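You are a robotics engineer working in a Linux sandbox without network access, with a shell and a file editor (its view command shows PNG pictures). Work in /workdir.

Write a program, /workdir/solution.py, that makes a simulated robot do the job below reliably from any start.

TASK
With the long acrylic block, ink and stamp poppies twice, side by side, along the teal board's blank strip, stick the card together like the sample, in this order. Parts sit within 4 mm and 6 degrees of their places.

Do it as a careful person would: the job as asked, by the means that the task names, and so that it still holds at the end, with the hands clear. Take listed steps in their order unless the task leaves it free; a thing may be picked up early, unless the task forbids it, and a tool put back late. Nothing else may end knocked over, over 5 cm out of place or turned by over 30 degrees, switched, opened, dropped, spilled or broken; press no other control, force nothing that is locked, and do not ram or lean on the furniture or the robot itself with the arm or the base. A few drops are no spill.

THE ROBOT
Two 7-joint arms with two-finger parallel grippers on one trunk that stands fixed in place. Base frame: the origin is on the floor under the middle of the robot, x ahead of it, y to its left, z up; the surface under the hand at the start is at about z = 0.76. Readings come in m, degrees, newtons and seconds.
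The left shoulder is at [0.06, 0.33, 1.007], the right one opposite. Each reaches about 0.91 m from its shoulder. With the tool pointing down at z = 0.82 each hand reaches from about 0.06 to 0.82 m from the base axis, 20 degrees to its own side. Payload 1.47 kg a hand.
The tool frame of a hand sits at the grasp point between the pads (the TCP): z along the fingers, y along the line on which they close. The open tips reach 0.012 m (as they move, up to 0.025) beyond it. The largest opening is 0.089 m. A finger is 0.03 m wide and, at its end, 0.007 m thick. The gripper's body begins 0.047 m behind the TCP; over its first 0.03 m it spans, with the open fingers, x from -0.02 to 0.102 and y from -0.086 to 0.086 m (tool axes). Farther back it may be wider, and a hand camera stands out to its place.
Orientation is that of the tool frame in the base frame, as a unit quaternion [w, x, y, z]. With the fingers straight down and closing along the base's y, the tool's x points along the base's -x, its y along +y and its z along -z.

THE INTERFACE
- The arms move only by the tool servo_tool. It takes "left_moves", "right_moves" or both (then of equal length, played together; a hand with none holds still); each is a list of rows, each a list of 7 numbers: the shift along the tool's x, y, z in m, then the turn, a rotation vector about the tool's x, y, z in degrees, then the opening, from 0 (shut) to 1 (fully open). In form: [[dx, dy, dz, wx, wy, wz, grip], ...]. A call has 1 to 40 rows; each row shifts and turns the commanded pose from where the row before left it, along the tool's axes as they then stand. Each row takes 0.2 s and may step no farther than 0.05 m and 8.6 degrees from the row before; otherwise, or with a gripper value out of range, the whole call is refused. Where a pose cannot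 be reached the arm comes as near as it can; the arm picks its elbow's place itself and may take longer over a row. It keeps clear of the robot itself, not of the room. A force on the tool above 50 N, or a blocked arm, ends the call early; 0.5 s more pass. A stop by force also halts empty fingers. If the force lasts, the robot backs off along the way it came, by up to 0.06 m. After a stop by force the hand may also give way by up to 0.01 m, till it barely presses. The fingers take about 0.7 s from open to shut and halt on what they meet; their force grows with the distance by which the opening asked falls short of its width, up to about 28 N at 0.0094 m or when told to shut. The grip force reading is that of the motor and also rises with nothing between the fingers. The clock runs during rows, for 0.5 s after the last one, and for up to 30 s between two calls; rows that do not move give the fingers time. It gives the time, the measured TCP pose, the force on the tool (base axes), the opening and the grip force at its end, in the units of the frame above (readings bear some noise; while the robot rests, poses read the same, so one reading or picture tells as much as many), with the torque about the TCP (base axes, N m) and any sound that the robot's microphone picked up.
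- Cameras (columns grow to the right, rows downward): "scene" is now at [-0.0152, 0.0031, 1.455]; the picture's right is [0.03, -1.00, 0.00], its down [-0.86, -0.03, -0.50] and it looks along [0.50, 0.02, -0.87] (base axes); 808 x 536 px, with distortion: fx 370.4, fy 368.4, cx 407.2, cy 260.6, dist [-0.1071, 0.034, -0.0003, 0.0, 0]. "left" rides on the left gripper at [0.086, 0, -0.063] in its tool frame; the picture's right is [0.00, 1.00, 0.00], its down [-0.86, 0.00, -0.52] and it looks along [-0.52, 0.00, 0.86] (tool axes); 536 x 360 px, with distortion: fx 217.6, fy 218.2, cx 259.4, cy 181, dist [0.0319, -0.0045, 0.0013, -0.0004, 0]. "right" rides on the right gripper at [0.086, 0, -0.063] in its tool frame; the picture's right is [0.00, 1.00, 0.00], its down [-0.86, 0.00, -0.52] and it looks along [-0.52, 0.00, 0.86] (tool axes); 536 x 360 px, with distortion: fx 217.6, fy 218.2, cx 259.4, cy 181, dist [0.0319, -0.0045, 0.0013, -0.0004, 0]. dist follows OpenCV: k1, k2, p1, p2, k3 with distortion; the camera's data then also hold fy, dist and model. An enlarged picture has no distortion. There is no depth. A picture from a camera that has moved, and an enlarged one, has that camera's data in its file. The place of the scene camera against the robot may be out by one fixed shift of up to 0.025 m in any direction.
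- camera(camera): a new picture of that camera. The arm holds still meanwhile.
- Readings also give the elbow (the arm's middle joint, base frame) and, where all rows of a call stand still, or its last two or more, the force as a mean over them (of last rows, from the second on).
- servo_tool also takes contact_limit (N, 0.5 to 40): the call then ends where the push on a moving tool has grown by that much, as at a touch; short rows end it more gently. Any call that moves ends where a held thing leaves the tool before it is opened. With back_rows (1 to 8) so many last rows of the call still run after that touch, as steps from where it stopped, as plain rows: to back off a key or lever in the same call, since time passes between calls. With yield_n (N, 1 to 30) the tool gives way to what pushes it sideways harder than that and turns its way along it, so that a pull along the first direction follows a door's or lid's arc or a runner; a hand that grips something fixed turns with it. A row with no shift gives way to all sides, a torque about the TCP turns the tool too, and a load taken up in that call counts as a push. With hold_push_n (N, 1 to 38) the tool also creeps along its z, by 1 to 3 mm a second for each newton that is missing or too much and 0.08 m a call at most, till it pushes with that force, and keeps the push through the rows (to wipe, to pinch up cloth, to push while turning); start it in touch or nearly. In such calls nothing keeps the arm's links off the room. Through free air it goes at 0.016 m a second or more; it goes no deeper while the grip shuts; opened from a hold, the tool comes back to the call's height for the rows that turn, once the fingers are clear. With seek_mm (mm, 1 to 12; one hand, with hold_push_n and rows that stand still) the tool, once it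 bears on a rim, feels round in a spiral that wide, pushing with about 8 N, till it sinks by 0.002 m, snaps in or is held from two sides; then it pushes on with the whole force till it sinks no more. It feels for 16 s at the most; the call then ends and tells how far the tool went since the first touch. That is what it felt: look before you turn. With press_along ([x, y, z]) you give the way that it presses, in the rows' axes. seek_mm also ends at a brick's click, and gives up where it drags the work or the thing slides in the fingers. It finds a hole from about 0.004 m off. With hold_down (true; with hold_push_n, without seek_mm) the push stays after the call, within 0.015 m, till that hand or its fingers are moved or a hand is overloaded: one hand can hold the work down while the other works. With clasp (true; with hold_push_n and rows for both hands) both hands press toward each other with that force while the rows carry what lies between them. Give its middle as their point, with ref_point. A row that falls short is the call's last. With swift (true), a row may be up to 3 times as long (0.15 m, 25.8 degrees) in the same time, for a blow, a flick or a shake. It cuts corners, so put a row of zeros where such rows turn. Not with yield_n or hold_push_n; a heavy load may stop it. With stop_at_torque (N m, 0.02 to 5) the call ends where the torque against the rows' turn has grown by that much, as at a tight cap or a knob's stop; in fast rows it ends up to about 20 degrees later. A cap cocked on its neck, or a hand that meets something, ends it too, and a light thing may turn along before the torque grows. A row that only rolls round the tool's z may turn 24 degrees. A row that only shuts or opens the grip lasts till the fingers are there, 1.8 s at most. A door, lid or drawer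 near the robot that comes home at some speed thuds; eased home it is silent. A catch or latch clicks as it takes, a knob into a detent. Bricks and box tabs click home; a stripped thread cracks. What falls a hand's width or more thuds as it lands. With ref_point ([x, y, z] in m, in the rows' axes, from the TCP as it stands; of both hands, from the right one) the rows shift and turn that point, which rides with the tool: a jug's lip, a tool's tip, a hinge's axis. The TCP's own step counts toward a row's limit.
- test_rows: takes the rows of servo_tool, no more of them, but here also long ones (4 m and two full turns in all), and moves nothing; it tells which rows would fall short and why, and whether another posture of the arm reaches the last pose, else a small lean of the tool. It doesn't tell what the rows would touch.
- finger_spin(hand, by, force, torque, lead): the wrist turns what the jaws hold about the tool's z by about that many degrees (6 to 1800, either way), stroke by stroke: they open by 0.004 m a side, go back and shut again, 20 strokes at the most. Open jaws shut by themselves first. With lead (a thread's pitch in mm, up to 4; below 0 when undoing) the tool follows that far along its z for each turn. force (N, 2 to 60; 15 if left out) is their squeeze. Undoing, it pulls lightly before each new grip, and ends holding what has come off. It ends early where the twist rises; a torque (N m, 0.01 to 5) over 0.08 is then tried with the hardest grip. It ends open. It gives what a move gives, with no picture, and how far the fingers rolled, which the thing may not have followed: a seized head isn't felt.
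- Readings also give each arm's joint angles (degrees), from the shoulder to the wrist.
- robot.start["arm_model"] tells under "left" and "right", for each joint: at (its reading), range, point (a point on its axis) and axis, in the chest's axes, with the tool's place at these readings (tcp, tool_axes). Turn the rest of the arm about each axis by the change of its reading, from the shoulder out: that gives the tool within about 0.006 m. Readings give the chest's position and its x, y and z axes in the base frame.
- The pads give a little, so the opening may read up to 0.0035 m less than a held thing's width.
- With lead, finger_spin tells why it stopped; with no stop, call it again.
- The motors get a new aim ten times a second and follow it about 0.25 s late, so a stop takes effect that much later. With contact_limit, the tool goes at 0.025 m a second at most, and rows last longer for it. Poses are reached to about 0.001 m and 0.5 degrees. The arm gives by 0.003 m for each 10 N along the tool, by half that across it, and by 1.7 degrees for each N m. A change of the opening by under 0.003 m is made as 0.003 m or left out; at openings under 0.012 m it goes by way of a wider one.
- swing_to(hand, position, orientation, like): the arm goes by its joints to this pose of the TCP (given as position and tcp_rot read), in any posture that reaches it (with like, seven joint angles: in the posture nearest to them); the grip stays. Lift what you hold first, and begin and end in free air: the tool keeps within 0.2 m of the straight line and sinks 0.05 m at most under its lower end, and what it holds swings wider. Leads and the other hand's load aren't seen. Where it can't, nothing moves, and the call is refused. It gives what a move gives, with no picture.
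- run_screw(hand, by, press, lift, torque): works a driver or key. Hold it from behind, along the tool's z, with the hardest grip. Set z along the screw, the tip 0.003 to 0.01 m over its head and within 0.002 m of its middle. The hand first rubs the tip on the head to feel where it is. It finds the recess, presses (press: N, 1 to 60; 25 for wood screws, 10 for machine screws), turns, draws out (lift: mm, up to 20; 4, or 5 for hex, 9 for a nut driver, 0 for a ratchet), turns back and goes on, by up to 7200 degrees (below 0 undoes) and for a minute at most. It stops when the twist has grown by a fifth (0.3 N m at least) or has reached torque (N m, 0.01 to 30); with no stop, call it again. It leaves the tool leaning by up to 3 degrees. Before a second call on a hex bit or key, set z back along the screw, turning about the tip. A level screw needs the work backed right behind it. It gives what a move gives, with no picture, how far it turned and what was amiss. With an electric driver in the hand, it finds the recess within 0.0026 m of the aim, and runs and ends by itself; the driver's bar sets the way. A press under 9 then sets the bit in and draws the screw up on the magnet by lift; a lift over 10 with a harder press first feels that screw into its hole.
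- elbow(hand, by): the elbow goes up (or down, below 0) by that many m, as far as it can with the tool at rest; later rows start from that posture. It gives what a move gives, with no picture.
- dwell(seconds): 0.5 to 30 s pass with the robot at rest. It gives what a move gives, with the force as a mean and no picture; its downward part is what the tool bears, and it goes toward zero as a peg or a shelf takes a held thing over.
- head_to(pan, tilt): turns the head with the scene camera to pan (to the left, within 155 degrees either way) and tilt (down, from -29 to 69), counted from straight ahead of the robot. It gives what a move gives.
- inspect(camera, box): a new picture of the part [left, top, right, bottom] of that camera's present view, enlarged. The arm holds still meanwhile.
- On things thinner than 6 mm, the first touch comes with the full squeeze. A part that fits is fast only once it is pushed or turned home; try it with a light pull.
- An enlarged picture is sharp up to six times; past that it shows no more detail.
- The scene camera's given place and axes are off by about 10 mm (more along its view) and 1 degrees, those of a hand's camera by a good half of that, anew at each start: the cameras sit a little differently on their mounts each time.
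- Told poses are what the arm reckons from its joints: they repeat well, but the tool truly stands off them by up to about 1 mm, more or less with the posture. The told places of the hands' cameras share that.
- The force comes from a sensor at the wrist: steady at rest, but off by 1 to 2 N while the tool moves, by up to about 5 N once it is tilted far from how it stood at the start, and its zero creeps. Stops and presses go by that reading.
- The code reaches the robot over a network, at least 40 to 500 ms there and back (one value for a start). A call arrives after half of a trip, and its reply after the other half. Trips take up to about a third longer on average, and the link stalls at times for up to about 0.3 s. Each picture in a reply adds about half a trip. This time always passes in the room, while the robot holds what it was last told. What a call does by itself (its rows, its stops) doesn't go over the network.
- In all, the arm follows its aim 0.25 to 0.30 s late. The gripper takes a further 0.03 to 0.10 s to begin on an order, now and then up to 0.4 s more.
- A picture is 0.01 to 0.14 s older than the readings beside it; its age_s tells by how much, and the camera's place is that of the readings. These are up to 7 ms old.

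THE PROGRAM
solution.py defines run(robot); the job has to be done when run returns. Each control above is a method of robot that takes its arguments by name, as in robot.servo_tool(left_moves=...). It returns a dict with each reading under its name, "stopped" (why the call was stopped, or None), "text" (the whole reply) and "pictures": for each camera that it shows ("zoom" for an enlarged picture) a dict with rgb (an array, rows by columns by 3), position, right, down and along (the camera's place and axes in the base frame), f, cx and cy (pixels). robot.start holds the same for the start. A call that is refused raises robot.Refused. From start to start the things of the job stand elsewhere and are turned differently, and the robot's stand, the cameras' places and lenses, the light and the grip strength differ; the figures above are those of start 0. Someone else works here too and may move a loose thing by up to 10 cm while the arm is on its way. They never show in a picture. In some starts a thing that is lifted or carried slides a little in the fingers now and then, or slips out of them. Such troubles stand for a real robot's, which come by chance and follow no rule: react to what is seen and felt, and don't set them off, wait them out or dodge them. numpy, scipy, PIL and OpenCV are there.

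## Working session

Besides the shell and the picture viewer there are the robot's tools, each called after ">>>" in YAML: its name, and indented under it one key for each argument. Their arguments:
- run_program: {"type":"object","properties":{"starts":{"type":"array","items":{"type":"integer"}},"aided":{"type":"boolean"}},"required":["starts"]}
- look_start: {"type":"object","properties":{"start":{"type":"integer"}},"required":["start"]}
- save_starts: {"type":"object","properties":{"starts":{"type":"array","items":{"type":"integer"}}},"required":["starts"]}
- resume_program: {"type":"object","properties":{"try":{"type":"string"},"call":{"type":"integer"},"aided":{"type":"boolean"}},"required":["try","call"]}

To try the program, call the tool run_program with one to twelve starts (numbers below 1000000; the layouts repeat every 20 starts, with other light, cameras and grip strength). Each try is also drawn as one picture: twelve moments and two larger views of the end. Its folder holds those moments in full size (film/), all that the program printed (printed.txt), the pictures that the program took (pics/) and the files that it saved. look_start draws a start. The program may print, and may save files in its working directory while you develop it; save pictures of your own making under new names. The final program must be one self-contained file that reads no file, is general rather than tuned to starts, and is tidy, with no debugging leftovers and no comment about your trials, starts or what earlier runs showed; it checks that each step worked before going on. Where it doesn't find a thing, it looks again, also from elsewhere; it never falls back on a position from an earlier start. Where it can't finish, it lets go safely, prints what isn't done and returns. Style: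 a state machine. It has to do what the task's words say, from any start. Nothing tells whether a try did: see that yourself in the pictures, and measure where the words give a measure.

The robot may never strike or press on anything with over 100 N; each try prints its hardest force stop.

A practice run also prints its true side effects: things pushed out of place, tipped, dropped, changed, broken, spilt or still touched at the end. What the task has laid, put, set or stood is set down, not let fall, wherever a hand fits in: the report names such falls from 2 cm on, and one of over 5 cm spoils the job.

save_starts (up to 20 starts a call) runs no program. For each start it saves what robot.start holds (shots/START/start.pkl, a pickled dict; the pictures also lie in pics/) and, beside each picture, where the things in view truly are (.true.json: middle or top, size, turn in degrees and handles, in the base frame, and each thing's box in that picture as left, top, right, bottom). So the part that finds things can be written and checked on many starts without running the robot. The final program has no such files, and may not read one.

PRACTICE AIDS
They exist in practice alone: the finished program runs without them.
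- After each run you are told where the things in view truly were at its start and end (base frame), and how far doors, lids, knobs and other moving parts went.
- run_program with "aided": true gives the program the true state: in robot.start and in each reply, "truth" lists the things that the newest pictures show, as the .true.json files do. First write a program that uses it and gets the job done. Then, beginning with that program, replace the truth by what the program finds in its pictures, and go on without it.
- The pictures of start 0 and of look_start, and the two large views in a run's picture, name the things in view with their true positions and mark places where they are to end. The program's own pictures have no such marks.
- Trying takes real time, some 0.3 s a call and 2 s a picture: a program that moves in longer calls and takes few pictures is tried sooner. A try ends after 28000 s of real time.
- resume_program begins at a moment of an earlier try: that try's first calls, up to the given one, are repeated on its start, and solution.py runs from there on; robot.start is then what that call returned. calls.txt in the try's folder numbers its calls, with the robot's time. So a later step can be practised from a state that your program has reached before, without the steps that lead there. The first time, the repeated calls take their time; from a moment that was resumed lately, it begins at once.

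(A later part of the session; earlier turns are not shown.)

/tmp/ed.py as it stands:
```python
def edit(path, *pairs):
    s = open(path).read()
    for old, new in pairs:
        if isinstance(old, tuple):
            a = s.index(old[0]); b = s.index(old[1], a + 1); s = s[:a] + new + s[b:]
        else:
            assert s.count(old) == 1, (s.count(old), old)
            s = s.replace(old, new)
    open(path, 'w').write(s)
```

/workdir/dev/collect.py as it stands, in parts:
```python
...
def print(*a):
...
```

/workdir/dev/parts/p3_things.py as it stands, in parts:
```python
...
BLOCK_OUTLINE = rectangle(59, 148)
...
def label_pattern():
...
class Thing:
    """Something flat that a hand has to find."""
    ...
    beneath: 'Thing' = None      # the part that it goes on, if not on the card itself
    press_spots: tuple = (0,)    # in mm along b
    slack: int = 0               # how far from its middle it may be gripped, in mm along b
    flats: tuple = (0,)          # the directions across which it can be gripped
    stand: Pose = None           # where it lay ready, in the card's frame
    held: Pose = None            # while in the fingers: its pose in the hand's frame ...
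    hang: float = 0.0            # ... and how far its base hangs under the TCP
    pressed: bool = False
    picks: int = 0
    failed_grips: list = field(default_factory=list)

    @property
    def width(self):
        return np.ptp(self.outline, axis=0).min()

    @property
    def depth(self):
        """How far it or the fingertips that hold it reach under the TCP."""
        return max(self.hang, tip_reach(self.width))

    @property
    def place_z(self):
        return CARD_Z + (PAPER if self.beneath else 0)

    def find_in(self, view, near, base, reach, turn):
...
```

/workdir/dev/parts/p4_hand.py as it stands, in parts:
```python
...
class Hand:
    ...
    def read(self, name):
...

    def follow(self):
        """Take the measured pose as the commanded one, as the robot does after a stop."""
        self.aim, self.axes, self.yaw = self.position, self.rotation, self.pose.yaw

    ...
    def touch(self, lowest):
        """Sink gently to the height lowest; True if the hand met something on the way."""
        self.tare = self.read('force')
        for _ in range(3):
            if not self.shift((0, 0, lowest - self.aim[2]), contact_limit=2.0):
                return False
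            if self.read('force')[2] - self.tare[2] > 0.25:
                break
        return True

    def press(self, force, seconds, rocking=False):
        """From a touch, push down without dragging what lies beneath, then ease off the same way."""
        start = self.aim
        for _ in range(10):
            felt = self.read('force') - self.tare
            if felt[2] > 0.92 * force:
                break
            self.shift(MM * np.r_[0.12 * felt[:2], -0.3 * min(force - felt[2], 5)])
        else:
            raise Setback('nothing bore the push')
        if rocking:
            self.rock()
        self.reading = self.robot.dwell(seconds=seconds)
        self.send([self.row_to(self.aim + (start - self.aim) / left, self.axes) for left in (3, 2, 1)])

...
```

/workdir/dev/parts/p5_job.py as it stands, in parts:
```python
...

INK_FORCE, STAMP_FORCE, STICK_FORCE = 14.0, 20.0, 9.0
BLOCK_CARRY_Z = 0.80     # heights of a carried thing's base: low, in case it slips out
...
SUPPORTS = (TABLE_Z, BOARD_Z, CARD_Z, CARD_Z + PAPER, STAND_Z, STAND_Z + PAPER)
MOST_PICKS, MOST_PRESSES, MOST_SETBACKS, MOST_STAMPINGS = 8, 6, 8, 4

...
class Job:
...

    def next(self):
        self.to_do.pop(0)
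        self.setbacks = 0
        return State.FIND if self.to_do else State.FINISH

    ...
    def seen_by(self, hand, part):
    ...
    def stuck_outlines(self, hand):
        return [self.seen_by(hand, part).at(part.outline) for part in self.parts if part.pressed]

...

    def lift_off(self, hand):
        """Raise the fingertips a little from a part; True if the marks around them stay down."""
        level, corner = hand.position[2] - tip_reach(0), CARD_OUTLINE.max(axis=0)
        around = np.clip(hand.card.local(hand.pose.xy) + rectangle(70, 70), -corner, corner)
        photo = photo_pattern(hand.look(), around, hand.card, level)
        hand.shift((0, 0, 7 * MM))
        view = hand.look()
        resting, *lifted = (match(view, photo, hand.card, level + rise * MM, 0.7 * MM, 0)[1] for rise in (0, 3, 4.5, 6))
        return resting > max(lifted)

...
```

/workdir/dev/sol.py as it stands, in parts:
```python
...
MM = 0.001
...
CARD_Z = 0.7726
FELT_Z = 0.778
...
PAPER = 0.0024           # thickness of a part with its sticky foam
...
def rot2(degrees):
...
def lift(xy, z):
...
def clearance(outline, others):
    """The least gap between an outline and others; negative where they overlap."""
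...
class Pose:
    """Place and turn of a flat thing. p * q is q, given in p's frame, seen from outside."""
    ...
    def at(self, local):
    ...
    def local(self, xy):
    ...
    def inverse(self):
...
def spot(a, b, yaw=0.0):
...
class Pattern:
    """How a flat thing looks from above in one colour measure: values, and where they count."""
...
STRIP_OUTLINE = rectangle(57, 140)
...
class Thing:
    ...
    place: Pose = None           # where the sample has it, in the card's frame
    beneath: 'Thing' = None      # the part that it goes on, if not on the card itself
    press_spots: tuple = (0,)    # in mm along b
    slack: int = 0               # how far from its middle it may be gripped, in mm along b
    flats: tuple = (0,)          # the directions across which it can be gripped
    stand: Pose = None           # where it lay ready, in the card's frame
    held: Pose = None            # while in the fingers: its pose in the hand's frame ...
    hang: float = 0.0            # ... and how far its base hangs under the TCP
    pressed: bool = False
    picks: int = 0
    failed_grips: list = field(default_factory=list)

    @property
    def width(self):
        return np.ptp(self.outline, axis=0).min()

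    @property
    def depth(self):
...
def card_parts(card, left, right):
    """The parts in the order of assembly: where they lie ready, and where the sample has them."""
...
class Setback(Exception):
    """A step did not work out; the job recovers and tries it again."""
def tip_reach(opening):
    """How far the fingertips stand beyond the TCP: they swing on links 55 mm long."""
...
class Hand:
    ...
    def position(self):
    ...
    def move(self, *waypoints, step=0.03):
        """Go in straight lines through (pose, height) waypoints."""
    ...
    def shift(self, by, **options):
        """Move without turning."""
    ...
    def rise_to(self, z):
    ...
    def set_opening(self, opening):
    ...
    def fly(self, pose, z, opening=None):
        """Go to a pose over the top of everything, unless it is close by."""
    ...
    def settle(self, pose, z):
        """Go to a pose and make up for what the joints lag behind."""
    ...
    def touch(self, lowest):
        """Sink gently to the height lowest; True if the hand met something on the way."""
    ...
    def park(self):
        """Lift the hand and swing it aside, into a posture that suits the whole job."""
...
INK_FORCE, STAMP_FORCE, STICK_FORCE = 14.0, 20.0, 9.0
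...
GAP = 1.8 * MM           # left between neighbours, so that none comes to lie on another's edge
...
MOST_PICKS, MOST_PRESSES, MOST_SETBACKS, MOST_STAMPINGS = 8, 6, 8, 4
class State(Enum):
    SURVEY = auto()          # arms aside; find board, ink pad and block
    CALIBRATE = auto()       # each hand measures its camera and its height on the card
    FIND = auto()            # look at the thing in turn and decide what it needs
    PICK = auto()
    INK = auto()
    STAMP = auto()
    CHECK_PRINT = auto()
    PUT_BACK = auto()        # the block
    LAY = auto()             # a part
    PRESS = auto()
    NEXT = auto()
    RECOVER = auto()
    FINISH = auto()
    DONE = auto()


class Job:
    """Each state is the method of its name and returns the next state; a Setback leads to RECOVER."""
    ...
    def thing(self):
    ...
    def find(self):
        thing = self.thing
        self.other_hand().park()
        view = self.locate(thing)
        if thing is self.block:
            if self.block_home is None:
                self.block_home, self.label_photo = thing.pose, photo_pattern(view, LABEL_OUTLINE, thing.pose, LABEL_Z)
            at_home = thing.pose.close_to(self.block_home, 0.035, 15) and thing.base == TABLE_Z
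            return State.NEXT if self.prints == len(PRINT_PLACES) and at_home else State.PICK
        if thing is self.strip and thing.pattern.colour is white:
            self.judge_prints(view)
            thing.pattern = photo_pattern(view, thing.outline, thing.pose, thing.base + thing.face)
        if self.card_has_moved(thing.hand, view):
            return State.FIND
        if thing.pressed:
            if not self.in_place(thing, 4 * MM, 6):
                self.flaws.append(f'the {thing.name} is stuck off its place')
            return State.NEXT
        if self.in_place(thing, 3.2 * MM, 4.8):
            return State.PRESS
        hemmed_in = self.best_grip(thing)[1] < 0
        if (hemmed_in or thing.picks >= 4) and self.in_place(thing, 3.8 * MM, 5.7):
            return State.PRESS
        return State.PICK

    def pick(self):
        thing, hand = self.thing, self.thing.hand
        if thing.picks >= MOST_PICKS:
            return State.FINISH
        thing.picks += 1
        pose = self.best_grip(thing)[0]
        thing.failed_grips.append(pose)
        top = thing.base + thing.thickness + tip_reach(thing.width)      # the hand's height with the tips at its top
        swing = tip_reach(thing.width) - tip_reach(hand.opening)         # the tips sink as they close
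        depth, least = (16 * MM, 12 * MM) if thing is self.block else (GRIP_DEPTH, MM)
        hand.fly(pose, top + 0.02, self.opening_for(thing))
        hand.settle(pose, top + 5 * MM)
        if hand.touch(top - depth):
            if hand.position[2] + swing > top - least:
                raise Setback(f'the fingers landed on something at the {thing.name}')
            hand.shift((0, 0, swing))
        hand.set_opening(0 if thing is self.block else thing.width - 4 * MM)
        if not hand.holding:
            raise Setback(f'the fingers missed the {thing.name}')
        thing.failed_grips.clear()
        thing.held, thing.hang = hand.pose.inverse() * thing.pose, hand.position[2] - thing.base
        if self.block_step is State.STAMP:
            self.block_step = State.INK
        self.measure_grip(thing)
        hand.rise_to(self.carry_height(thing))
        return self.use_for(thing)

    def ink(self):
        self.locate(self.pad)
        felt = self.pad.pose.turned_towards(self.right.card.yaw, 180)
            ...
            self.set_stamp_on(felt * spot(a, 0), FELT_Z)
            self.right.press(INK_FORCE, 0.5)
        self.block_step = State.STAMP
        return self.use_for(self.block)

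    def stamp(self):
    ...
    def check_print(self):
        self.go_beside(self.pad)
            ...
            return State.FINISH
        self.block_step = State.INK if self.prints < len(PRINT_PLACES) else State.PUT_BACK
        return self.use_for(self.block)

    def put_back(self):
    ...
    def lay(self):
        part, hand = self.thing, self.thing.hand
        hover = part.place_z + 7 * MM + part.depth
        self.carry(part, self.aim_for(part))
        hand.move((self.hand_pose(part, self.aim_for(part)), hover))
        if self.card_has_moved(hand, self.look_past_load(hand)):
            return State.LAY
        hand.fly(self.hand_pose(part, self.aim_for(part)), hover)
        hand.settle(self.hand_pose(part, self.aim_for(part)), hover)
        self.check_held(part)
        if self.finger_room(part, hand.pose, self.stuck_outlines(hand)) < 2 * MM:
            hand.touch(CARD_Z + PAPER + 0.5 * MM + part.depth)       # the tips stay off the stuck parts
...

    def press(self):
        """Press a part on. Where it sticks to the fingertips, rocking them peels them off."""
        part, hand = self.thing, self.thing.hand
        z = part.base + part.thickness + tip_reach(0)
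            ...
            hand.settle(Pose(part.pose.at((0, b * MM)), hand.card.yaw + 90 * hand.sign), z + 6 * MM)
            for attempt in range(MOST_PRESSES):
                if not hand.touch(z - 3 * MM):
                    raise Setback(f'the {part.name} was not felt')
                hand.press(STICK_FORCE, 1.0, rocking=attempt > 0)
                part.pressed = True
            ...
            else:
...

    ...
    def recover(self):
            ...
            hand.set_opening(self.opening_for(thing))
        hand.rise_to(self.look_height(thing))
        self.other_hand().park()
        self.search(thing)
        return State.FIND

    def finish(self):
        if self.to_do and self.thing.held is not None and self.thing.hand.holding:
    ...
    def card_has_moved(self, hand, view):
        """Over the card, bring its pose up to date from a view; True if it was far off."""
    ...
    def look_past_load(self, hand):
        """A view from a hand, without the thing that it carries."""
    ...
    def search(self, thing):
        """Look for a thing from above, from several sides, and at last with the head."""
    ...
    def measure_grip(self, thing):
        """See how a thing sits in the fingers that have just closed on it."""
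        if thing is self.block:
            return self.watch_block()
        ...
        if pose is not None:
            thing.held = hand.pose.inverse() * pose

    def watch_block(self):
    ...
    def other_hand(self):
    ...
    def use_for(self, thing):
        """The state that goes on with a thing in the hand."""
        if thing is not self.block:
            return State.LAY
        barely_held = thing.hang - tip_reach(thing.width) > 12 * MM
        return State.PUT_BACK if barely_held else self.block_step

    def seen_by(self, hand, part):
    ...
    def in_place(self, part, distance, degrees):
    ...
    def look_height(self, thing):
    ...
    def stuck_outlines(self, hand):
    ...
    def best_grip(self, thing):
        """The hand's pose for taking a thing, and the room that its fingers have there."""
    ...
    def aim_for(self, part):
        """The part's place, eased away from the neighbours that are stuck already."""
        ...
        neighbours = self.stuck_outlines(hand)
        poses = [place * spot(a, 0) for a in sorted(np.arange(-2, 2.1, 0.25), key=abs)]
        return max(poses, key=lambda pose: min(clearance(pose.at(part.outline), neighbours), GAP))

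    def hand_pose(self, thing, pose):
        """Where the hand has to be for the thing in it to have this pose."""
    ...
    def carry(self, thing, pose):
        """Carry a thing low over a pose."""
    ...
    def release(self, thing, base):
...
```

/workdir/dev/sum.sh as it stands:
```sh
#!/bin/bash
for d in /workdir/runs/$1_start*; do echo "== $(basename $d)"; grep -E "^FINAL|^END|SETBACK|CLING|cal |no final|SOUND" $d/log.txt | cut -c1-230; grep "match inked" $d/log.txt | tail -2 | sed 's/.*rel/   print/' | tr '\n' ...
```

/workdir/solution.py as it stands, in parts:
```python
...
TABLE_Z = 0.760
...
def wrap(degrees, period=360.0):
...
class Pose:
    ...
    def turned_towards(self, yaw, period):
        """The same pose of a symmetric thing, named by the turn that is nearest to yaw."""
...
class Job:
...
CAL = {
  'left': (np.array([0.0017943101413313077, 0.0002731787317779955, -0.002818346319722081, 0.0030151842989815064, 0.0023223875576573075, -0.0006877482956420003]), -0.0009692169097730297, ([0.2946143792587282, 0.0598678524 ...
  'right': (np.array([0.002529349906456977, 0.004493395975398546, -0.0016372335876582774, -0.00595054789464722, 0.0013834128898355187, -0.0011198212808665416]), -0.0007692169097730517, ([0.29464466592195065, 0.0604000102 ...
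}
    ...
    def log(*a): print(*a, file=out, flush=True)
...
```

```bash
cd /workdir/dev/parts; PYTHONPATH=.. python3 - <<'EOF'
from ed import edit
edit('p5_job.py',
("    LAY = auto()             # a part\n", "    LAY = auto()             # a part\n    BRUSH = auto()\n"),
(("        if self.in_place(thing, 3.2 * MM, 4.8):", "    def pick("), '''        hard_to_mend = thing.picks >= 4 or self.best_grip(thing)[1] < 0
        if not self.in_place(thing, *((3.8 * MM, 5.7) if hard_to_mend else (3.2 * MM, 4.8))):
            return State.PICK
        gap = clearance(thing.pose.at(thing.outline), self.stuck_outlines(thing.hand))
        return State.BRUSH if gap < GAP / 2 and not thing.beneath and not thing.brushed else State.PRESS

'''),
("        thing.held, thing.hang = hand.pose.inverse() * thing.pose, hand.position[2] - thing.base\n",
 "        thing.held, thing.hang, thing.brushed = pose.inverse() * thing.pose, hand.position[2] - thing.base, False\n"),
('''            self.right.press(INK_FORCE, 0.5)
        self.block_step = State.STAMP
        return self.use_for(self.block)
''','''            if self.block.hang - tip_reach(self.block.width) > 10 * MM:
                self.release(self.block, FELT_Z)     # it has slid down: take it anew while the pad bears it
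                return State.FIND
            self.right.press(INK_FORCE, 0.5)
        self.block_step = State.STAMP
        return self.block_step
'''),
('''else State.PUT_BACK
        return self.use_for(self.block)
''','''else State.PUT_BACK
        return self.block_step
'''),
('''        if thing is not self.block:
            return State.LAY
        barely_held = thing.hang - tip_reach(thing.width) > 12 * MM
        return State.PUT_BACK if barely_held else self.block_step
''','''        return self.block_step if thing is self.block else State.LAY
'''),
('''    def press(self):
        """Press a part on. Where it sticks to the fingertips, rocking them peels them off."""
''','''    def brush(self):
        """Pass the fingertips from the neighbours over the part's edge: should it lean on them, it drops off."""
        part, hand = self.thing, self.thing.hand
        outward = np.sign(part.place.xy[0] - self.strip.place.xy[0])
        z = CARD_Z + PAPER + tip_reach(0)
        part.brushed = True
        hand.set_opening(0)
        for b in part.press_spots:
            start = part.pose.at((-outward * (part.width / 2 + 11 * MM), 1.4 * b * MM))
            hand.settle(Pose(start, hand.card.yaw + 90 * hand.sign), z + 6 * MM)
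            if not hand.touch(z - 3 * MM):
                raise Setback(f'the neighbour of the {part.name} was not felt')
            hand.shift((0, 0, MM))
            hand.shift(lift(rot2(hand.card.yaw) @ (outward * 8 * MM, 0), 0), contact_limit=2.5)
            hand.rise_to(z + 6 * MM)
        return State.FIND

    def press(self):
        """Press a part on. Rocking the fingertips peels them off it, should the glue have caught them."""
'''),
("for attempt in range(MOST_PRESSES):","for _ in range(MOST_PRESSES):"),
("rocking=attempt > 0)","rocking=True)"),
('''        """See how a thing sits in the fingers that have just closed on it."""
''','''        """See how a thing sits in the fingers that have just closed on it; their pads set a part's turn."""
'''),
("            thing.held = hand.pose.inverse() * pose\n","            thing.held = Pose(hand.pose.local(pose.xy), thing.held.yaw)\n"),
(('        poses = [place * spot(a, 0) for a', '    def hand_pose('), '''        changes = [(a, 0, yaw) for a in np.arange(-2, 2.1, 0.25) for yaw in (-1, -0.5, 0, 0.5, 1)]
        poses = [place * spot(*change) for change in sorted(changes, key=lambda change: np.dot((1, 0, 0.3), np.abs(change)))]
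        return max(poses, key=lambda pose: round(min(clearance(pose.at(part.outline), neighbours), GAP), 4))

'''),
('''        hand.rise_to(self.look_height(thing))
        self.other_hand().park()
        self.search(thing)
''','''        hand.rise_to(self.look_height(thing))
        self.other_hand().park()
        if self.setbacks > 2:
            hand.park()
        self.search(thing)
'''),
('''        part, hand = self.thing, self.thing.hand
        hover = part.place_z + 7 * MM + part.depth
        self.carry(part, self.aim_for(part))
        hand.move((self.hand_pose(part, self.aim_for(part)), hover))
        if self.card_has_moved(hand, self.look_past_load(hand)):
            return State.LAY
        hand.fly(self.hand_pose(part, self.aim_for(part)), hover)
        hand.settle(self.hand_pose(part, self.aim_for(part)), hover)
''','''        part, hand = self.thing, self.thing.hand
        hover = part.place_z + 7 * MM + part.depth
        self.carry(part, hand.card * part.place)
        hand.move((self.hand_pose(part, hand.card * part.place), hover))
        if self.card_has_moved(hand, self.look_past_load(hand)):
            return State.LAY
        pose = self.hand_pose(part, self.aim_for(part))
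        hand.fly(pose, hover)
        hand.settle(pose, hover)
'''),
)
edit('p3_things.py',("    pressed: bool = False\n","    brushed: bool = False\n    pressed: bool = False\n"))
EOF
cd ..; cat > devopts.py <<'EOF'

# ---- test options
SKIP, SHIFT = True, 2.6
if SKIP:
    _cal = Job.calibrate
    def _c(j):
        r = _cal(j); j.to_do.pop(0); j.prints = 2; j.judge_prints = lambda v: None; return r
    Job.calibrate = _c
    _pp = photo_pattern
    def photo_pattern(view, outline, pose, z):
        return Pattern(white, STRIP_OUTLINE, 3 * MM) if outline is STRIP_OUTLINE else _pp(view, outline, pose, z)
if SHIFT:
    _aim = Job.aim_for
    def _a(j, p):
        r = _aim(j, p)
        if p.beneath or p is j.strip: return r
        g = clearance(r.at(p.outline), j.stuck_outlines(p.hand)) / MM
        return r * spot(-np.sign(p.place.xy[0] - 0.0135) * (g + SHIFT - 1.8), 0)
    Job.aim_for = _a
EOF
./build.sh; cat devopts.py >> ../solution.py; python3 - <<'EOF'
import time,sys
sys.path.insert(0,'/workdir/dev')
from sol import *
parts=card_parts(Pose(),None,None)
t=time.time()
for k in range(85): clearance(parts[1].outline,[p.outline for p in parts[:5]])
print(time.time()-t)
EOF
```

```text
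1286 sol.py
0.24600791931152344
```

>>> run_program:
  starts: [8,9,10]
  aided: true

```text
start 8: the program ran to its end; ended at 520 s after 278 calls; force stops 0; side effects: none; picture: runs/043_start8/film.png
truly, at the start (base frame, m): long acrylic block middle [0.544, -0.323, 0.772], turned 99.0 degrees; blank strip middle [0.337, -0.112, 0.78], turned -90.0 degrees; red dotted border middle [0.415, -0.112, 0.78], turned -90.0 degrees; red dotted border middle [0.457, -0.112, 0.78], turned -90.0 degrees; green banner middle [0.453, 0.22, 0.78], turned -90.0 degrees; red paper poppy middle [0.393, 0.258, 0.78], turned -90.0 degrees; orange paper poppy middle [0.393, 0.186, 0.78], turned -90.0 degrees; black poppy centre middle [0.329, 0.258, 0.781], turned -90.0 degrees; black poppy centre middle [0.329, 0.186, 0.781], turned -90.0 degrees; sample card easel middle [0.454, 0.06, 0.831], turned -90.0 degrees; cream card base middle [0.345, 0.06, 0.772], turned -90.0 degrees; teal layout board middle [0.385, 0.06, 0.769], turned -90.0 degrees; black ink pad middle [0.378, -0.344, 0.769], turned 5.0 degrees; poppy field cling stamp middle [0.545, -0.323, 0.762], turned -81.0 degrees
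truly, at the end (base frame, m): long acrylic block middle [0.544, -0.323, 0.772], turned 99.0 degrees; blank strip middle [0.358, 0.06, 0.774], turned -89.0 degrees; red dotted border middle [0.415, -0.112, 0.78], turned -90.0 degrees; red dotted border middle [0.457, -0.112, 0.78], turned -90.0 degrees; green banner middle [0.453, 0.22, 0.78], turned -90.0 degrees; red paper poppy middle [0.393, 0.258, 0.78], turned -90.0 degrees; orange paper poppy middle [0.393, 0.186, 0.78], turned -90.0 degrees; black poppy centre middle [0.329, 0.258, 0.781], turned -90.0 degrees; black poppy centre middle [0.329, 0.186, 0.781], turned -90.0 degrees; stamp cleaner spray trigger middle [0.548, -0.62, 0.94], turned to -0.0 degrees (shut 0.0, open 20.0); black ink pad middle [0.378, -0.344, 0.769], turned 5.0 degrees; stamp cleaner spray middle [0.575, -0.635, 0.872], turned -30.0 degrees; stamp scrub pad middle [0.595, -0.5, 0.767], turned -93.0 degrees; poppy field cling stamp middle [0.545, -0.323, 0.762], turned -81.0 degrees; plate of the stamping platform middle [0.626, 0.62, 0.775], turned to -0.2 degrees (shut 0.0, open 108.0); butterfly cling stamp middle [0.63, 0.62, 0.77], turned 90.0 degrees
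truly, parts that move: plate of the stamping platform turns from 0 (shut) to 108 (open) degrees: -0.2 at the start, -0.2 to -0.2 on the way, -0.2 at the end; stamp cleaner spray trigger turns from 0 (shut) to 20 (open) degrees: -0 at the start, -0 to -0 on the way, -0 at the end
pick: the fingers landed on something at the strip
pick: the fingers landed on something at the strip
pick: the fingers landed on something at the strip
pick: the fingers landed on something at the strip
pick: the fingers landed on something at the strip
pick: the fingers landed on something at the strip
pick: the fingers landed on something at the strip
Not done: the strip is not stuck on; the lower border is not stuck on; the upper border is not stuck on; the orange poppy is not stuck on; the red poppy is not stuck on; the banner is not stuck on; the orange poppy's centre is not stuck on; the red poppy's centre is not stuck on.

start 9: the program ran to its end; ended at 445 s after 275 calls; force stops 0; side effects: none; picture: runs/043_start9/film.png
truly, at the start (base frame, m): long acrylic block middle [0.483, -0.228, 0.772], turned 119.0 degrees; blank strip middle [0.287, -0.012, 0.78], turned -90.0 degrees; red dotted border middle [0.365, -0.012, 0.78], turned -90.0 degrees; red dotted border middle [0.407, -0.012, 0.78], turned -90.0 degrees; green banner middle [0.403, 0.32, 0.78], turned -90.0 degrees; red paper poppy middle [0.343, 0.358, 0.78], turned -90.0 degrees; orange paper poppy middle [0.343, 0.286, 0.78], turned -90.0 degrees; black poppy centre middle [0.279, 0.358, 0.781], turned -90.0 degrees; black poppy centre middle [0.279, 0.286, 0.781], turned -90.0 degrees; sample card easel middle [0.404, 0.16, 0.831], turned -90.0 degrees; teal layout board middle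 [0.335, 0.16, 0.769], turned -90.0 degrees; dragonfly cling stamp middle [0.646, 0.348, 0.767], turned -79.0 degrees; poppy field cling stamp middle [0.484, -0.228, 0.762], turned -61.0 degrees; cream card base middle [0.295, 0.16, 0.772], turned -90.0 degrees; poppy stamp case lid middle [0.699, 0.4, 0.777], turned to -0.0 degrees (shut 0.0, open 184.0); black ink pad middle [0.354, -0.246, 0.769], turned 3.0 degrees
truly, at the end (base frame, m): long acrylic block middle [0.483, -0.228, 0.772], turned 119.0 degrees; blank strip middle [0.309, 0.16, 0.774], turned -91.0 degrees; red dotted border middle [0.367, -0.012, 0.78], turned -91.0 degrees; red dotted border middle [0.407, -0.012, 0.78], turned -90.0 degrees; green banner middle [0.403, 0.32, 0.78], turned -90.0 degrees; red paper poppy middle [0.343, 0.358, 0.78], turned -90.0 degrees; orange paper poppy middle [0.343, 0.286, 0.78], turned -90.0 degrees; black poppy centre middle [0.279, 0.358, 0.781], turned -90.0 degrees; black poppy centre middle [0.279, 0.286, 0.781], turned -90.0 degrees; stamp cleaner spray trigger middle [0.498, -0.52, 0.94], turned to -0.0 degrees (shut 0.0, open 20.0); stamp cleaner spray middle [0.525, -0.535, 0.872], turned -30.0 degrees; stamp scrub pad middle [0.545, -0.4, 0.767], turned -93.0 degrees; black ink pad middle [0.354, -0.246, 0.769], turned 3.0 degrees; sample card easel middle [0.404, 0.16, 0.831], turned -90.0 degrees; plate of the stamping platform middle [0.576, 0.72, 0.775], turned to -0.2 degrees (shut 0.0, open 108.0); poppy field cling stamp middle [0.484, -0.228, 0.762], turned -61.0 degrees
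truly, parts that move: poppy stamp case lid turns from 0 (shut) to 184 (open) degrees: -0 at the start, -0 to -0 on the way, -0 at the end; stamp cleaner spray trigger turns from 0 (shut) to 20 (open) degrees: -0 at the start, -0 to -0 on the way, -0 at the end; plate of the stamping platform turns from 0 (shut) to 108 (open) degrees: -0.2 at the start, -0.2 to -0.2 on the way, -0.2 at the end
pick: the fingers landed on something at the strip
pick: the fingers missed the strip
pick: the fingers missed the strip
pick: the fingers missed the strip
pick: the fingers missed the strip
pick: the fingers missed the strip
pick: the fingers missed the strip
Not done: the strip is not stuck on; the lower border is not stuck on; the upper border is not stuck on; the orange poppy is not stuck on; the red poppy is not stuck on; the banner is not stuck on; the orange poppy's centre is not stuck on; the red poppy's centre is not stuck on.

start 10: the program ran to its end; ended at 385 s after 274 calls; force stops 0; side effects: none; picture: runs/043_start10/film.png
truly, at the start (base frame, m): long acrylic block middle [0.539, -0.444, 0.772], turned 21.0 degrees; blank strip middle [0.337, -0.212, 0.78], turned -90.0 degrees; red dotted border middle [0.415, -0.212, 0.78], turned -90.0 degrees; red dotted border middle [0.457, -0.212, 0.78], turned -90.0 degrees; green banner middle [0.453, 0.12, 0.78], turned -90.0 degrees; red paper poppy middle [0.393, 0.158, 0.78], turned -90.0 degrees; orange paper poppy middle [0.393, 0.086, 0.78], turned -90.0 degrees; black poppy centre middle [0.329, 0.158, 0.781], turned -90.0 degrees; black poppy centre middle [0.329, 0.086, 0.781], turned -90.0 degrees; sample card easel middle [0.454, -0.04, 0.831], turned -90.0 degrees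; black ink pad middle [0.403, -0.387, 0.769], turned -2.0 degrees; teal layout board middle [0.385, -0.04, 0.769], turned -90.0 degrees; cream card base middle [0.345, -0.04, 0.772], turned -90.0 degrees; poppy field cling stamp middle [0.54, -0.444, 0.762], turned -159.0 degrees; grid paper middle [0.686, -0.002, 0.763], its own corners [[0.547, 0.214, 0.763], [0.546, -0.218, 0.763], [0.825, -0.219, 0.763], [0.826, 0.213, 0.763]], 100% lying open; white card strip middle [0.702, -0.005, 0.765], its own corners [[0.675, 0.066, 0.766], [0.672, -0.074, 0.765], [0.729, -0.075, 0.765], [0.732, 0.064, 0.766]], 100% lying open
truly, at the end (base frame, m): long acrylic block middle [0.539, -0.444, 0.772], turned 21.0 degrees; blank strip middle [0.359, -0.04, 0.774], turned -89.0 degrees; red dotted border middle [0.32, -0.041, 0.774], turned -93.0 degrees; red dotted border middle [0.456, -0.212, 0.78], turned -90.0 degrees; green banner middle [0.453, 0.12, 0.78], turned -90.0 degrees; red paper poppy middle [0.393, 0.158, 0.78], turned -90.0 degrees; orange paper poppy middle [0.393, 0.086, 0.78], turned -90.0 degrees; black poppy centre middle [0.329, 0.158, 0.781], turned -90.0 degrees; black poppy centre middle [0.329, 0.086, 0.781], turned -90.0 degrees; stamp cleaner spray trigger middle [0.548, -0.72, 0.94], turned to -0.0 degrees (shut 0.0, open 20.0); black ink pad middle [0.403, -0.387, 0.769], turned -2.0 degrees; poppy field cling stamp middle [0.54, -0.444, 0.762], turned -159.0 degrees; stamp cleaner spray middle [0.575, -0.735, 0.872], turned -30.0 degrees; stamp scrub pad middle [0.595, -0.6, 0.767], turned -93.0 degrees; plate of the stamping platform middle [0.626, 0.52, 0.775], turned to -0.2 degrees (shut 0.0, open 108.0); butterfly cling stamp middle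 [0.63, 0.52, 0.77], turned 90.0 degrees
truly, parts that move: stamp cleaner spray trigger turns from 0 (shut) to 20 (open) degrees: -0 at the start, -0 to -0 on the way, -0 at the end; plate of the stamping platform turns from 0 (shut) to 108 (open) degrees: -0.2 at the start, -0.2 to -0.2 on the way, -0.2 at the end
pick: the fingers landed on something at the lower border
pick: the fingers landed on something at the lower border
pick: the fingers landed on something at the lower border
pick: the fingers landed on something at the lower border
pick: the fingers landed on something at the lower border
pick: the fingers landed on something at the lower border
pick: the fingers landed on something at the lower border
Not done: the lower border is not stuck on; the upper border is not stuck on; the orange poppy is not stuck on; the red poppy is not stuck on; the banner is not stuck on; the orange poppy's centre is not stuck on; the red poppy's centre is not stuck on.
```

```bash
cd /workdir; dev/sum.sh 043 | grep -v "cal " | cut -c1-220; for d in runs/043_start*; do grep -E "LAID|^BRUSH" $d/log.txt | grep -v "pressed True" | sed 's/ call.*//; s/   LAID//; s/pressed False err//' | tr '\n' ';'; echo; done
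```

```text
== 043_start10
   SETBACK pick the fingers landed on something at the lower border
   SETBACK pick the fingers landed on something at the lower border
   SETBACK pick the fingers landed on something at the lower border
   SETBACK pick the fingers landed on something at the lower border
   SETBACK pick the fingers landed on something at the lower border
   SETBACK pick the fingers landed on something at the lower border
   SETBACK pick the fingers landed on something at the lower border
FINAL card [0.345, -0.04, 0.772] -90.0 | blastr 1,0,1,z2 | redbor -4,-1,-3,z2 | redbor 64,-172,0,z8 | greban 148,128,0,z8 | redpop 88,219,0,z8 | orapop 88,178,0,z8 | blacen 24,219,0,z9 | blacen 24,147,0,z9
END 274 59 384.6

== 043_start8
   SETBACK pick the fingers landed on something at the strip
   SETBACK pick the fingers landed on something at the strip
   SETBACK pick the fingers landed on something at the strip
   SETBACK pick the fingers landed on something at the strip
   SETBACK pick the fingers landed on something at the strip
   SETBACK pick the fingers landed on something at the strip
   SETBACK pick the fingers landed on something at the strip
FINAL card [0.345, 0.06, 0.772] -90.0 | blastr -0,0,1,z2 | redbor 22,-172,0,z8 | redbor 65,-172,0,z8 | greban 148,128,0,z8 | redpop 88,219,0,z8 | orapop 88,178,0,z8 | blacen 24,219,0,z9 | blacen 24,147,0,z9
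END 278 75 519.0

== 043_start9
   SETBACK pick the fingers landed on something at the strip
   SETBACK pick the fingers missed the strip
   SETBACK pick the fingers missed the strip
   SETBACK pick the fingers missed the strip
   SETBACK pick the fingers missed the strip
   SETBACK pick the fingers missed the strip
   SETBACK pick the fingers missed the strip
FINAL card [0.295, 0.16, 0.772] -90.0 | blastr 1,0,-1,z2 | redbor 25,-172,-1,z8 | redbor 64,-172,0,z8 | greban 148,128,0,z8 | redpop 88,219,0,z8 | orapop 88,178,0,z8 | blacen 24,219,0,z9 | blacen 24,147,0,z9
END 275 69 444.6

 strip  (0.3,0.2,1.1) gap 1000.0; lower border  (-4.3,-0.3,-3.0) gap 0.2; lower border  (-4.1,-0.2,-2.9) gap 0.2; lower border  (-4.4,-0.4,-2.9) gap 0.5; lower border  (-4.1,-0.6,-3.0) gap 0.2; lower border  (-4.3,-0.6,-2.9) gap 0.4; lower border  (-4.2,-1.1,-3.0) gap 0.2; lower border  (-4.0,1.1,-2.9) gap 0.1; lower border  (-4.4,-1.5,-3.0) gap 0.4;
 strip  (11.9,-0.4,0.1) gap 1000.0; strip  (11.6,0.3,-0.1) gap 1000.0; strip  (11.9,-0.5,-0.1) gap 1000.0; strip  (11.4,0.4,0.1) gap 1000.0; strip  (11.9,0.6,-0.1) gap 1000.0; strip  (11.9,0.5,-0.1) gap 1000.0; strip  (11.8,-0.6,0.1) gap 1000.0; strip  (75.8,-172.1,-180.0) gap 1000.0;
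 strip  (-39.1,0.0,0.0) gap 1000.0; strip  (80.5,-183.6,-0.1) gap 1000.0; strip  (80.2,-169.7,-0.4) gap 1000.0; strip  (80.1,-170.8,-0.4) gap 1000.0; strip  (80.6,-180.5,-0.1) gap 1000.0; strip  (80.6,-169.5,-0.4) gap 1000.0; strip  (80.8,-182.1,0.0) gap 1000.0;
```

```bash
cd /workdir/dev/parts; PYTHONPATH=.. python3 - <<'EOF'
from ed import edit
edit('p5_job.py',
("    BRUSH = auto()\n", "    BRUSH = auto()           # off a neighbour's edge\n    NUDGE = auto()           # into its place\n"),
("INK_FORCE, STAMP_FORCE, STICK_FORCE = 14.0, 20.0, 9.0","INK_FORCE, STAMP_FORCE, STICK_FORCE, SLIDE_FORCE = 14.0, 20.0, 9.0, 1.4"),
("MOST_PICKS, MOST_PRESSES, MOST_SETBACKS, MOST_STAMPINGS = 8, 6, 8, 4","MOST_PICKS, MOST_NUDGES, MOST_PRESSES, MOST_SETBACKS, MOST_STAMPINGS = 8, 6, 6, 8, 4"),
(("        hard_to_mend = ", "    def pick("), '''        if not self.in_place(thing, 15 * MM, 36 if thing.slack == 0 else 10):
            return State.PICK
        gap = clearance(thing.pose.at(thing.outline), self.stuck_outlines(thing.hand))
        if gap < GAP / 2 and not thing.beneath and not thing.brushed:
            return State.BRUSH
        straight = min(4.0, np.degrees(4.4 * MM / np.ptp(thing.outline[:, 1])))
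        return State.PRESS if self.in_place(thing, 3 * MM, straight) or thing.nudges >= MOST_NUDGES else State.NUDGE

'''),
(("    def brush(self):", "    def next(self):"), '''    def brush(self):
        """Pass the fingertips from the neighbours over the part's edge: should it lean on them, it drops off."""
        part, hand = self.thing, self.thing.hand
        outward = np.sign(part.place.xy[0] - self.strip.place.xy[0])
        part.brushed = True
        for b in part.press_spots:
            self.feel(hand, part.pose.at((-outward * (part.width / 2 + 11 * MM), 1.4 * b * MM)), CARD_Z + PAPER)
            hand.shift((0, 0, MM))
            hand.shift(lift(rot2(hand.card.yaw) @ (outward * 8 * MM, 0), 0), contact_limit=2.5)
            hand.shift((0, 0, 5 * MM))
        return State.FIND

    def nudge(self):
        """Slide the part, or its worse end, under fingertips too light to make it stick."""
        part, hand = self.thing, self.thing.hand
        part.nudges += 1
        aim = self.aim_for(part).turned_towards(part.pose.yaw, part.symmetry or 1)
        end = max(((0, side * part.slack * MM) for side in (1, -1)),
                  key=lambda end: np.linalg.norm(aim.at(end) - part.pose.at(end)))
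        self.feel(hand, part.pose.at(end), part.base + part.thickness)
        z = hand.aim[2] - 0.3 * MM * (SLIDE_FORCE - hand.push[2])
        slid = Pose(hand.aim[:2] + aim.at(end) - part.pose.at(end), hand.yaw + aim.yaw - part.pose.yaw)
        hand.move((Pose(hand.aim[:2], hand.yaw), z), (slid, z), step=MM)
        part.pose = aim
        if not self.lift_off(hand):
            self.press_on(part, aim.at(end))
        return State.FIND

    def press(self):
        part = self.thing
        for b in part.press_spots:
            self.press_on(part, part.pose.at((0, b * MM)))
        part.pressed = True
        return State.FIND

'''),
('''    def lift_off(self, hand):''','''    def feel(self, hand, xy, level):
        """Set the shut fingertips lightly on what lies at this point and level of the card."""
        z = level + tip_reach(0)
        if hand.opening > 0:
            hand.set_opening(0)
        hand.settle(Pose(xy, hand.card.yaw + 90 * hand.sign), z + 6 * MM)
        if not hand.touch(z - 3 * MM):
            raise Setback(f'the fingertips met nothing at the {self.thing.name}')

    def press_on(self, part, xy):
        """Press a point of a part on. Rocking the fingertips peels them off, should the glue have caught them."""
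        for _ in range(MOST_PRESSES):
            self.feel(part.hand, xy, part.base + part.thickness)
            part.hand.press(STICK_FORCE, 1.0, rocking=True)
            if self.lift_off(part.hand):
                return
        raise Setback(f'the {part.name} clings to the fingers')

    def lift_off(self, hand):'''),
("np.arange(-2, 2.1, 0.25)","np.arange(-1.75, 2, 0.25)"),
("        return [self.seen_by(hand, part).at(part.outline) for part in self.parts if part.pressed]","        return [self.seen_by(hand, part).at(part.outline) for part in self.parts if part.pressed]"),
)
edit('p3_things.py',("    picks: int = 0\n","    picks: int = 0\n    nudges: int = 0\n"))
edit('p4_hand.py',
("    def follow(self):",'''    @property
    def push(self):
        """The force on the tool, over what it read before the last touch."""
        return self.read('force') - self.tare

    def follow(self):'''),
("            if self.read('force')[2] - self.tare[2] > 0.25:","            if self.push[2] > 0.25:"),
('''            felt = self.read('force') - self.tare
            if felt[2] > 0.92 * force:
                break
            self.shift(MM * np.r_[0.12 * felt[:2], -0.3 * min(force - felt[2], 5)])
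''','''            if self.push[2] > 0.92 * force:
                break
            self.shift(MM * np.r_[0.12 * self.push[:2], -0.3 * min(force - self.push[2], 5)])
'''))
EOF
cd ..; cat > resume_parts.py <<'EOF'

# ---- resume at the lower border with forced errors
ERRS = {'lower border': (2.6, 0, 0), 'upper border': (3, 3, 2.5), 'orange poppy': (3, 0, 0), 'red poppy': (-1, 3, 12), 'banner': (-2, 4, -3),
        "orange poppy's centre": (4, 1, 0), "red poppy's centre": (-2, -4, 0)}
def _survey(j):
    for h in (j.left, j.right):
        h.fix, h.level, card = CAL[h.side]; h.card = Pose(*card); h.yaw = 90 * h.sign; h.follow()
    j.left.parked = True
    j.parts = card_parts(j.right.card, j.left, j.right); j.strip = j.parts[0]
    for p in j.parts: p.pose = p.hand.card * p.stand
    s = j.strip; s.pose, s.base, s.pressed = j.right.card * s.place * spot(*STRIP_ERR), CARD_Z, True
    j.block = Thing('acrylic block', j.right, label_pattern(), BLOCK_OUTLINE, 360, Pose(), TABLE_Z)
    j.to_do = j.parts[1:]; j.prints = 2; j.calibrated = True
    return State.FIND
Job.survey = _survey
_aim = Job.aim_for
Job.aim_for = lambda j, p: _aim(j, p) * spot(*ERRS[p.name]) if p.held is not None else _aim(j, p)
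EOF
cat > mkres.sh <<'EOF'
#!/bin/bash
# mkres.sh runs/NNN_startK file.py : program + logger + overrides; prints the call to resume at
cd /workdir; dev/mkexp.sh $1 /dev/null; cat dev/wrap.py >> solution.py
echo "STRIP_ERR = $(grep 'LAID strip pressed True' $1/log.txt | sed 's/.*err //; s/ gap.*//')" >> solution.py
cat $2 >> solution.py; grep "^NEXT strip" $1/log.txt
EOF
chmod +x mkres.sh; cd ..; dev/mkres.sh runs/040_start12 dev/resume_parts.py
```

```text
NEXT strip call 256 t 389.0 cpu 29
```

>>> resume_program:
  try: "040_start12"
  call: 256
  aided: true

```text
start 12: the program ran to its end; ended at 2040 s after 1113 calls; force stops 1, the hardest at 50 N; side effects: pc centre is still touched; picture: runs/044_start12/film.png
truly, at the start (base frame, m): long acrylic block middle [0.533, -0.257, 0.772], turned 44.0 degrees; blank strip middle [0.287, -0.112, 0.78], turned -90.0 degrees; red dotted border middle [0.365, -0.112, 0.78], turned -90.0 degrees; red dotted border middle [0.407, -0.112, 0.78], turned -90.0 degrees; green banner middle [0.403, 0.22, 0.78], turned -90.0 degrees; red paper poppy middle [0.343, 0.258, 0.78], turned -90.0 degrees; orange paper poppy middle [0.343, 0.186, 0.78], turned -90.0 degrees; black poppy centre middle [0.279, 0.258, 0.781], turned -90.0 degrees; black poppy centre middle [0.279, 0.186, 0.781], turned -90.0 degrees; sample card easel middle [0.404, 0.06, 0.831], turned -90.0 degrees; teal layout board middle [0.335, 0.06, 0.769], turned -90.0 degrees; cream card base middle [0.295, 0.06, 0.772], turned -90.0 degrees; black ink pad middle [0.332, -0.272, 0.769], turned -8.0 degrees; dragonfly cling stamp middle [0.645, 0.255, 0.767], turned -79.0 degrees; grid paper middle [0.634, 0.104, 0.763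], its own corners [[0.495, 0.321, 0.763], [0.494, -0.111, 0.763], [0.773, -0.112, 0.763], [0.774, 0.32, 0.763]], 100% lying open; poppy field cling stamp middle [0.533, -0.257, 0.762], turned -136.0 degrees
truly, at the end (base frame, m): long acrylic block middle [0.533, -0.257, 0.772], turned 44.0 degrees; blank strip middle [0.309, 0.06, 0.774], turned -89.0 degrees; red dotted border middle [0.273, 0.06, 0.774], turned -90.0 degrees; red dotted border middle [0.345, 0.061, 0.774], turned -88.0 degrees; green banner middle [0.252, 0.096, 0.774], turned -93.0 degrees; red paper poppy middle [0.363, 0.506, 1.048], turned -61.0 degrees; orange paper poppy middle [0.256, 0.008, 0.774], turned -91.0 degrees; black poppy centre middle [0.363, 0.5, 1.052], turned -73.0 degrees; black poppy centre middle [0.259, 0.009, 0.777], turned -90.0 degrees; stamp cleaner spray trigger middle [0.498, -0.62, 0.94], turned to -0.0 degrees (shut 0.0, open 20.0); stamp cleaner spray middle [0.525, -0.635, 0.872], turned -30.0 degrees; stamp scrub pad middle [0.545, -0.5, 0.767], turned -93.0 degrees; black ink pad middle [0.332, -0.269, 0.769], turned -6.0 degrees; plate of the stamping platform middle [0.576, 0.62, 0.775], turned to -0.2 degrees (shut 0.0, open 108.0); butterfly cling stamp middle [0.58, 0.62, 0.77], turned 90.0 degrees; stamping platform middle [0.588, 0.62, 0.77], turned -90.0 degrees
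truly, parts that move: plate of the stamping platform turns from 0 (shut) to 108 (open) degrees: -0.2 at the start, -0.2 to -0.2 on the way, -0.2 at the end; stamp cleaner spray trigger turns from 0 (shut) to 20 (open) degrees: -0 at the start, -0 to -0 on the way, -0 at the end; poppy stamp case lid turns from 0 (shut) to 184 (open) degrees: -0 at the start, -0 to -0 on the way, -0 at the end
find: the red poppy's centre is not seen clearly
find: the red poppy's centre is not seen clearly
find: the red poppy's centre is not seen clearly
find: stopped in row 4 (left hand): the force on the tool passed its limit at 50 N (the readings are from after the stop); the commanded pose is now the measured one
find: the red poppy's centre is not seen clearly
find: the red poppy's centre is not seen clearly
find: the red poppy's centre is not seen clearly
find: the red poppy's centre is not seen clearly
find: the red poppy's centre is not seen clearly
Not done: the red poppy's centre is not stuck on; the red poppy is stuck off its place; the banner is stuck off its place; the orange poppy's centre is stuck off its place.
```

```bash
cd /workdir; cat > dev/laid.sh <<'EOF'
#!/bin/bash
for d in /workdir/runs/$1_start*; do echo "== $(basename $d)"; grep -E "LAID|^BRUSH|^NUDGE|CLING|SETBACK|^FINAL" $d/log.txt | sed 's/^\(BRUSH\|NUDGE\).*/\1/; s/   LAID//; s/pressed False err//; s/.*pressed True err/ =>/' | tr '\n' ';' | sed 's/  */ /g'; echo; done
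EOF
chmod +x dev/laid.sh; dev/laid.sh 044
```

```text
== 044_start12
 lower border (-0.5,0.2,0.4) gap 0.5;BRUSH; lower border (-0.3,0.5,0.4) gap 0.3; => (-0.4,0.2,0.2) gap 0.1; upper border (5.0,2.3,3.1) gap 2.9;NUDGE; upper border (2.2,1.7,1.5) gap 2.0; => (2.5,1.1,1.3) gap 2.5; orange poppy (1.2,0.3,-1.6) gap 0.5;BRUSH; orange poppy (1.3,0.3,-0.4) gap 0.4; => (1.5,0.5,0.1) gap 0.2; red poppy (-0.1,2.2,12.0) gap 1.9;NUDGE; red poppy (-0.1,3.3,11.2) gap 2.0;NUDGE; red poppy (-0.4,2.1,12.0) gap 2.2;NUDGE; red poppy (-0.2,2.2,12.1) gap 2.1;NUDGE; red poppy (-0.2,3.4,12.0) gap 2.1;NUDGE; red poppy (0.9,3.1,11.8) gap 0.9;NUDGE; red poppy (-0.1,2.2,11.4) gap 1.9; => (-0.3,3.6,12.3) gap 2.2; banner (-2.7,4.3,-3.1) gap 5.0;NUDGE; banner (-2.9,4.2,-2.9) gap 5.2;NUDGE; banner (-3.0,4.1,-3.0) gap 5.3;NUDGE; banner (-2.9,3.9,-3.0) gap 5.2;NUDGE; banner (-2.7,4.2,-3.0) gap 5.0;NUDGE; banner (-2.8,4.5,-3.0) gap 5.0;NUDGE; banner (-2.8,4.0,-3.0) gap 5.1; => (-2.7,4.1,-3.1) gap 4.9; orange poppy's centre (4.4,0.3,-0.0) gap 3.9;NUDGE; orange poppy's centre (4.4,0.3,0.0) gap 3.9;NUDGE; orange poppy's centre (4.5,0.0,0.1) gap 3.8;NUDGE; orange poppy's centre (4.5,-0.1,-0.1) gap 3.8;NUDGE; orange poppy's centre (4.5,-0.2,0.0) gap 3.8;NUDGE; orange poppy's centre (4.4,0.2,0.1) gap 3.9;NUDGE; orange poppy's centre (4.4,0.1,0.0) gap 3.8; => (4.4,0.1,-0.1) gap 3.9; red poppy's centre (-2.2,-3.4,-0.1) gap 9.2;NUDGE; red poppy's centre (-2.4,-2.9,0.0) gap 9.7;NUDGE; red poppy's centre (-2.2,-2.9,0.1) gap 9.7;NUDGE; red poppy's centre (-2.4,-3.0,-0.1) gap 9.5;NUDGE; red poppy's centre (-2.4,-3.1,-0.1) gap 9.5;NUDGE; SETBACK find the red poppy's centre is not seen clearly; SETBACK find the red poppy's centre is not seen clearly; SETBACK find the red poppy's centre is not seen clearly; SETBACK find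 stopped in row 4 (left hand): the force on the tool passed its limit at 50 N (the readings are from after the stop); the commanded pose is now the measured one; SETBACK find the red poppy's centre is not seen clearly; SETBACK find the red poppy's centre is not seen clearly; SETBACK find the red poppy's centre is not seen clearly; SETBACK find the red poppy's centre is not seen clearly; SETBACK find the red poppy's centre is not seen clearly;FINAL card [0.294, 0.06, 0.772] -90.0 | blastr 2,0,1,z2 | redbor -0,0,0,z2 | redbor 3,1,2,z2 | greban -2,4,-3,z2 | redpop 109,467,29,z276 | orapop 2,0,-1,z2 | blacen 109,461,17,z280 | blacen 5,1,0,z5;
```

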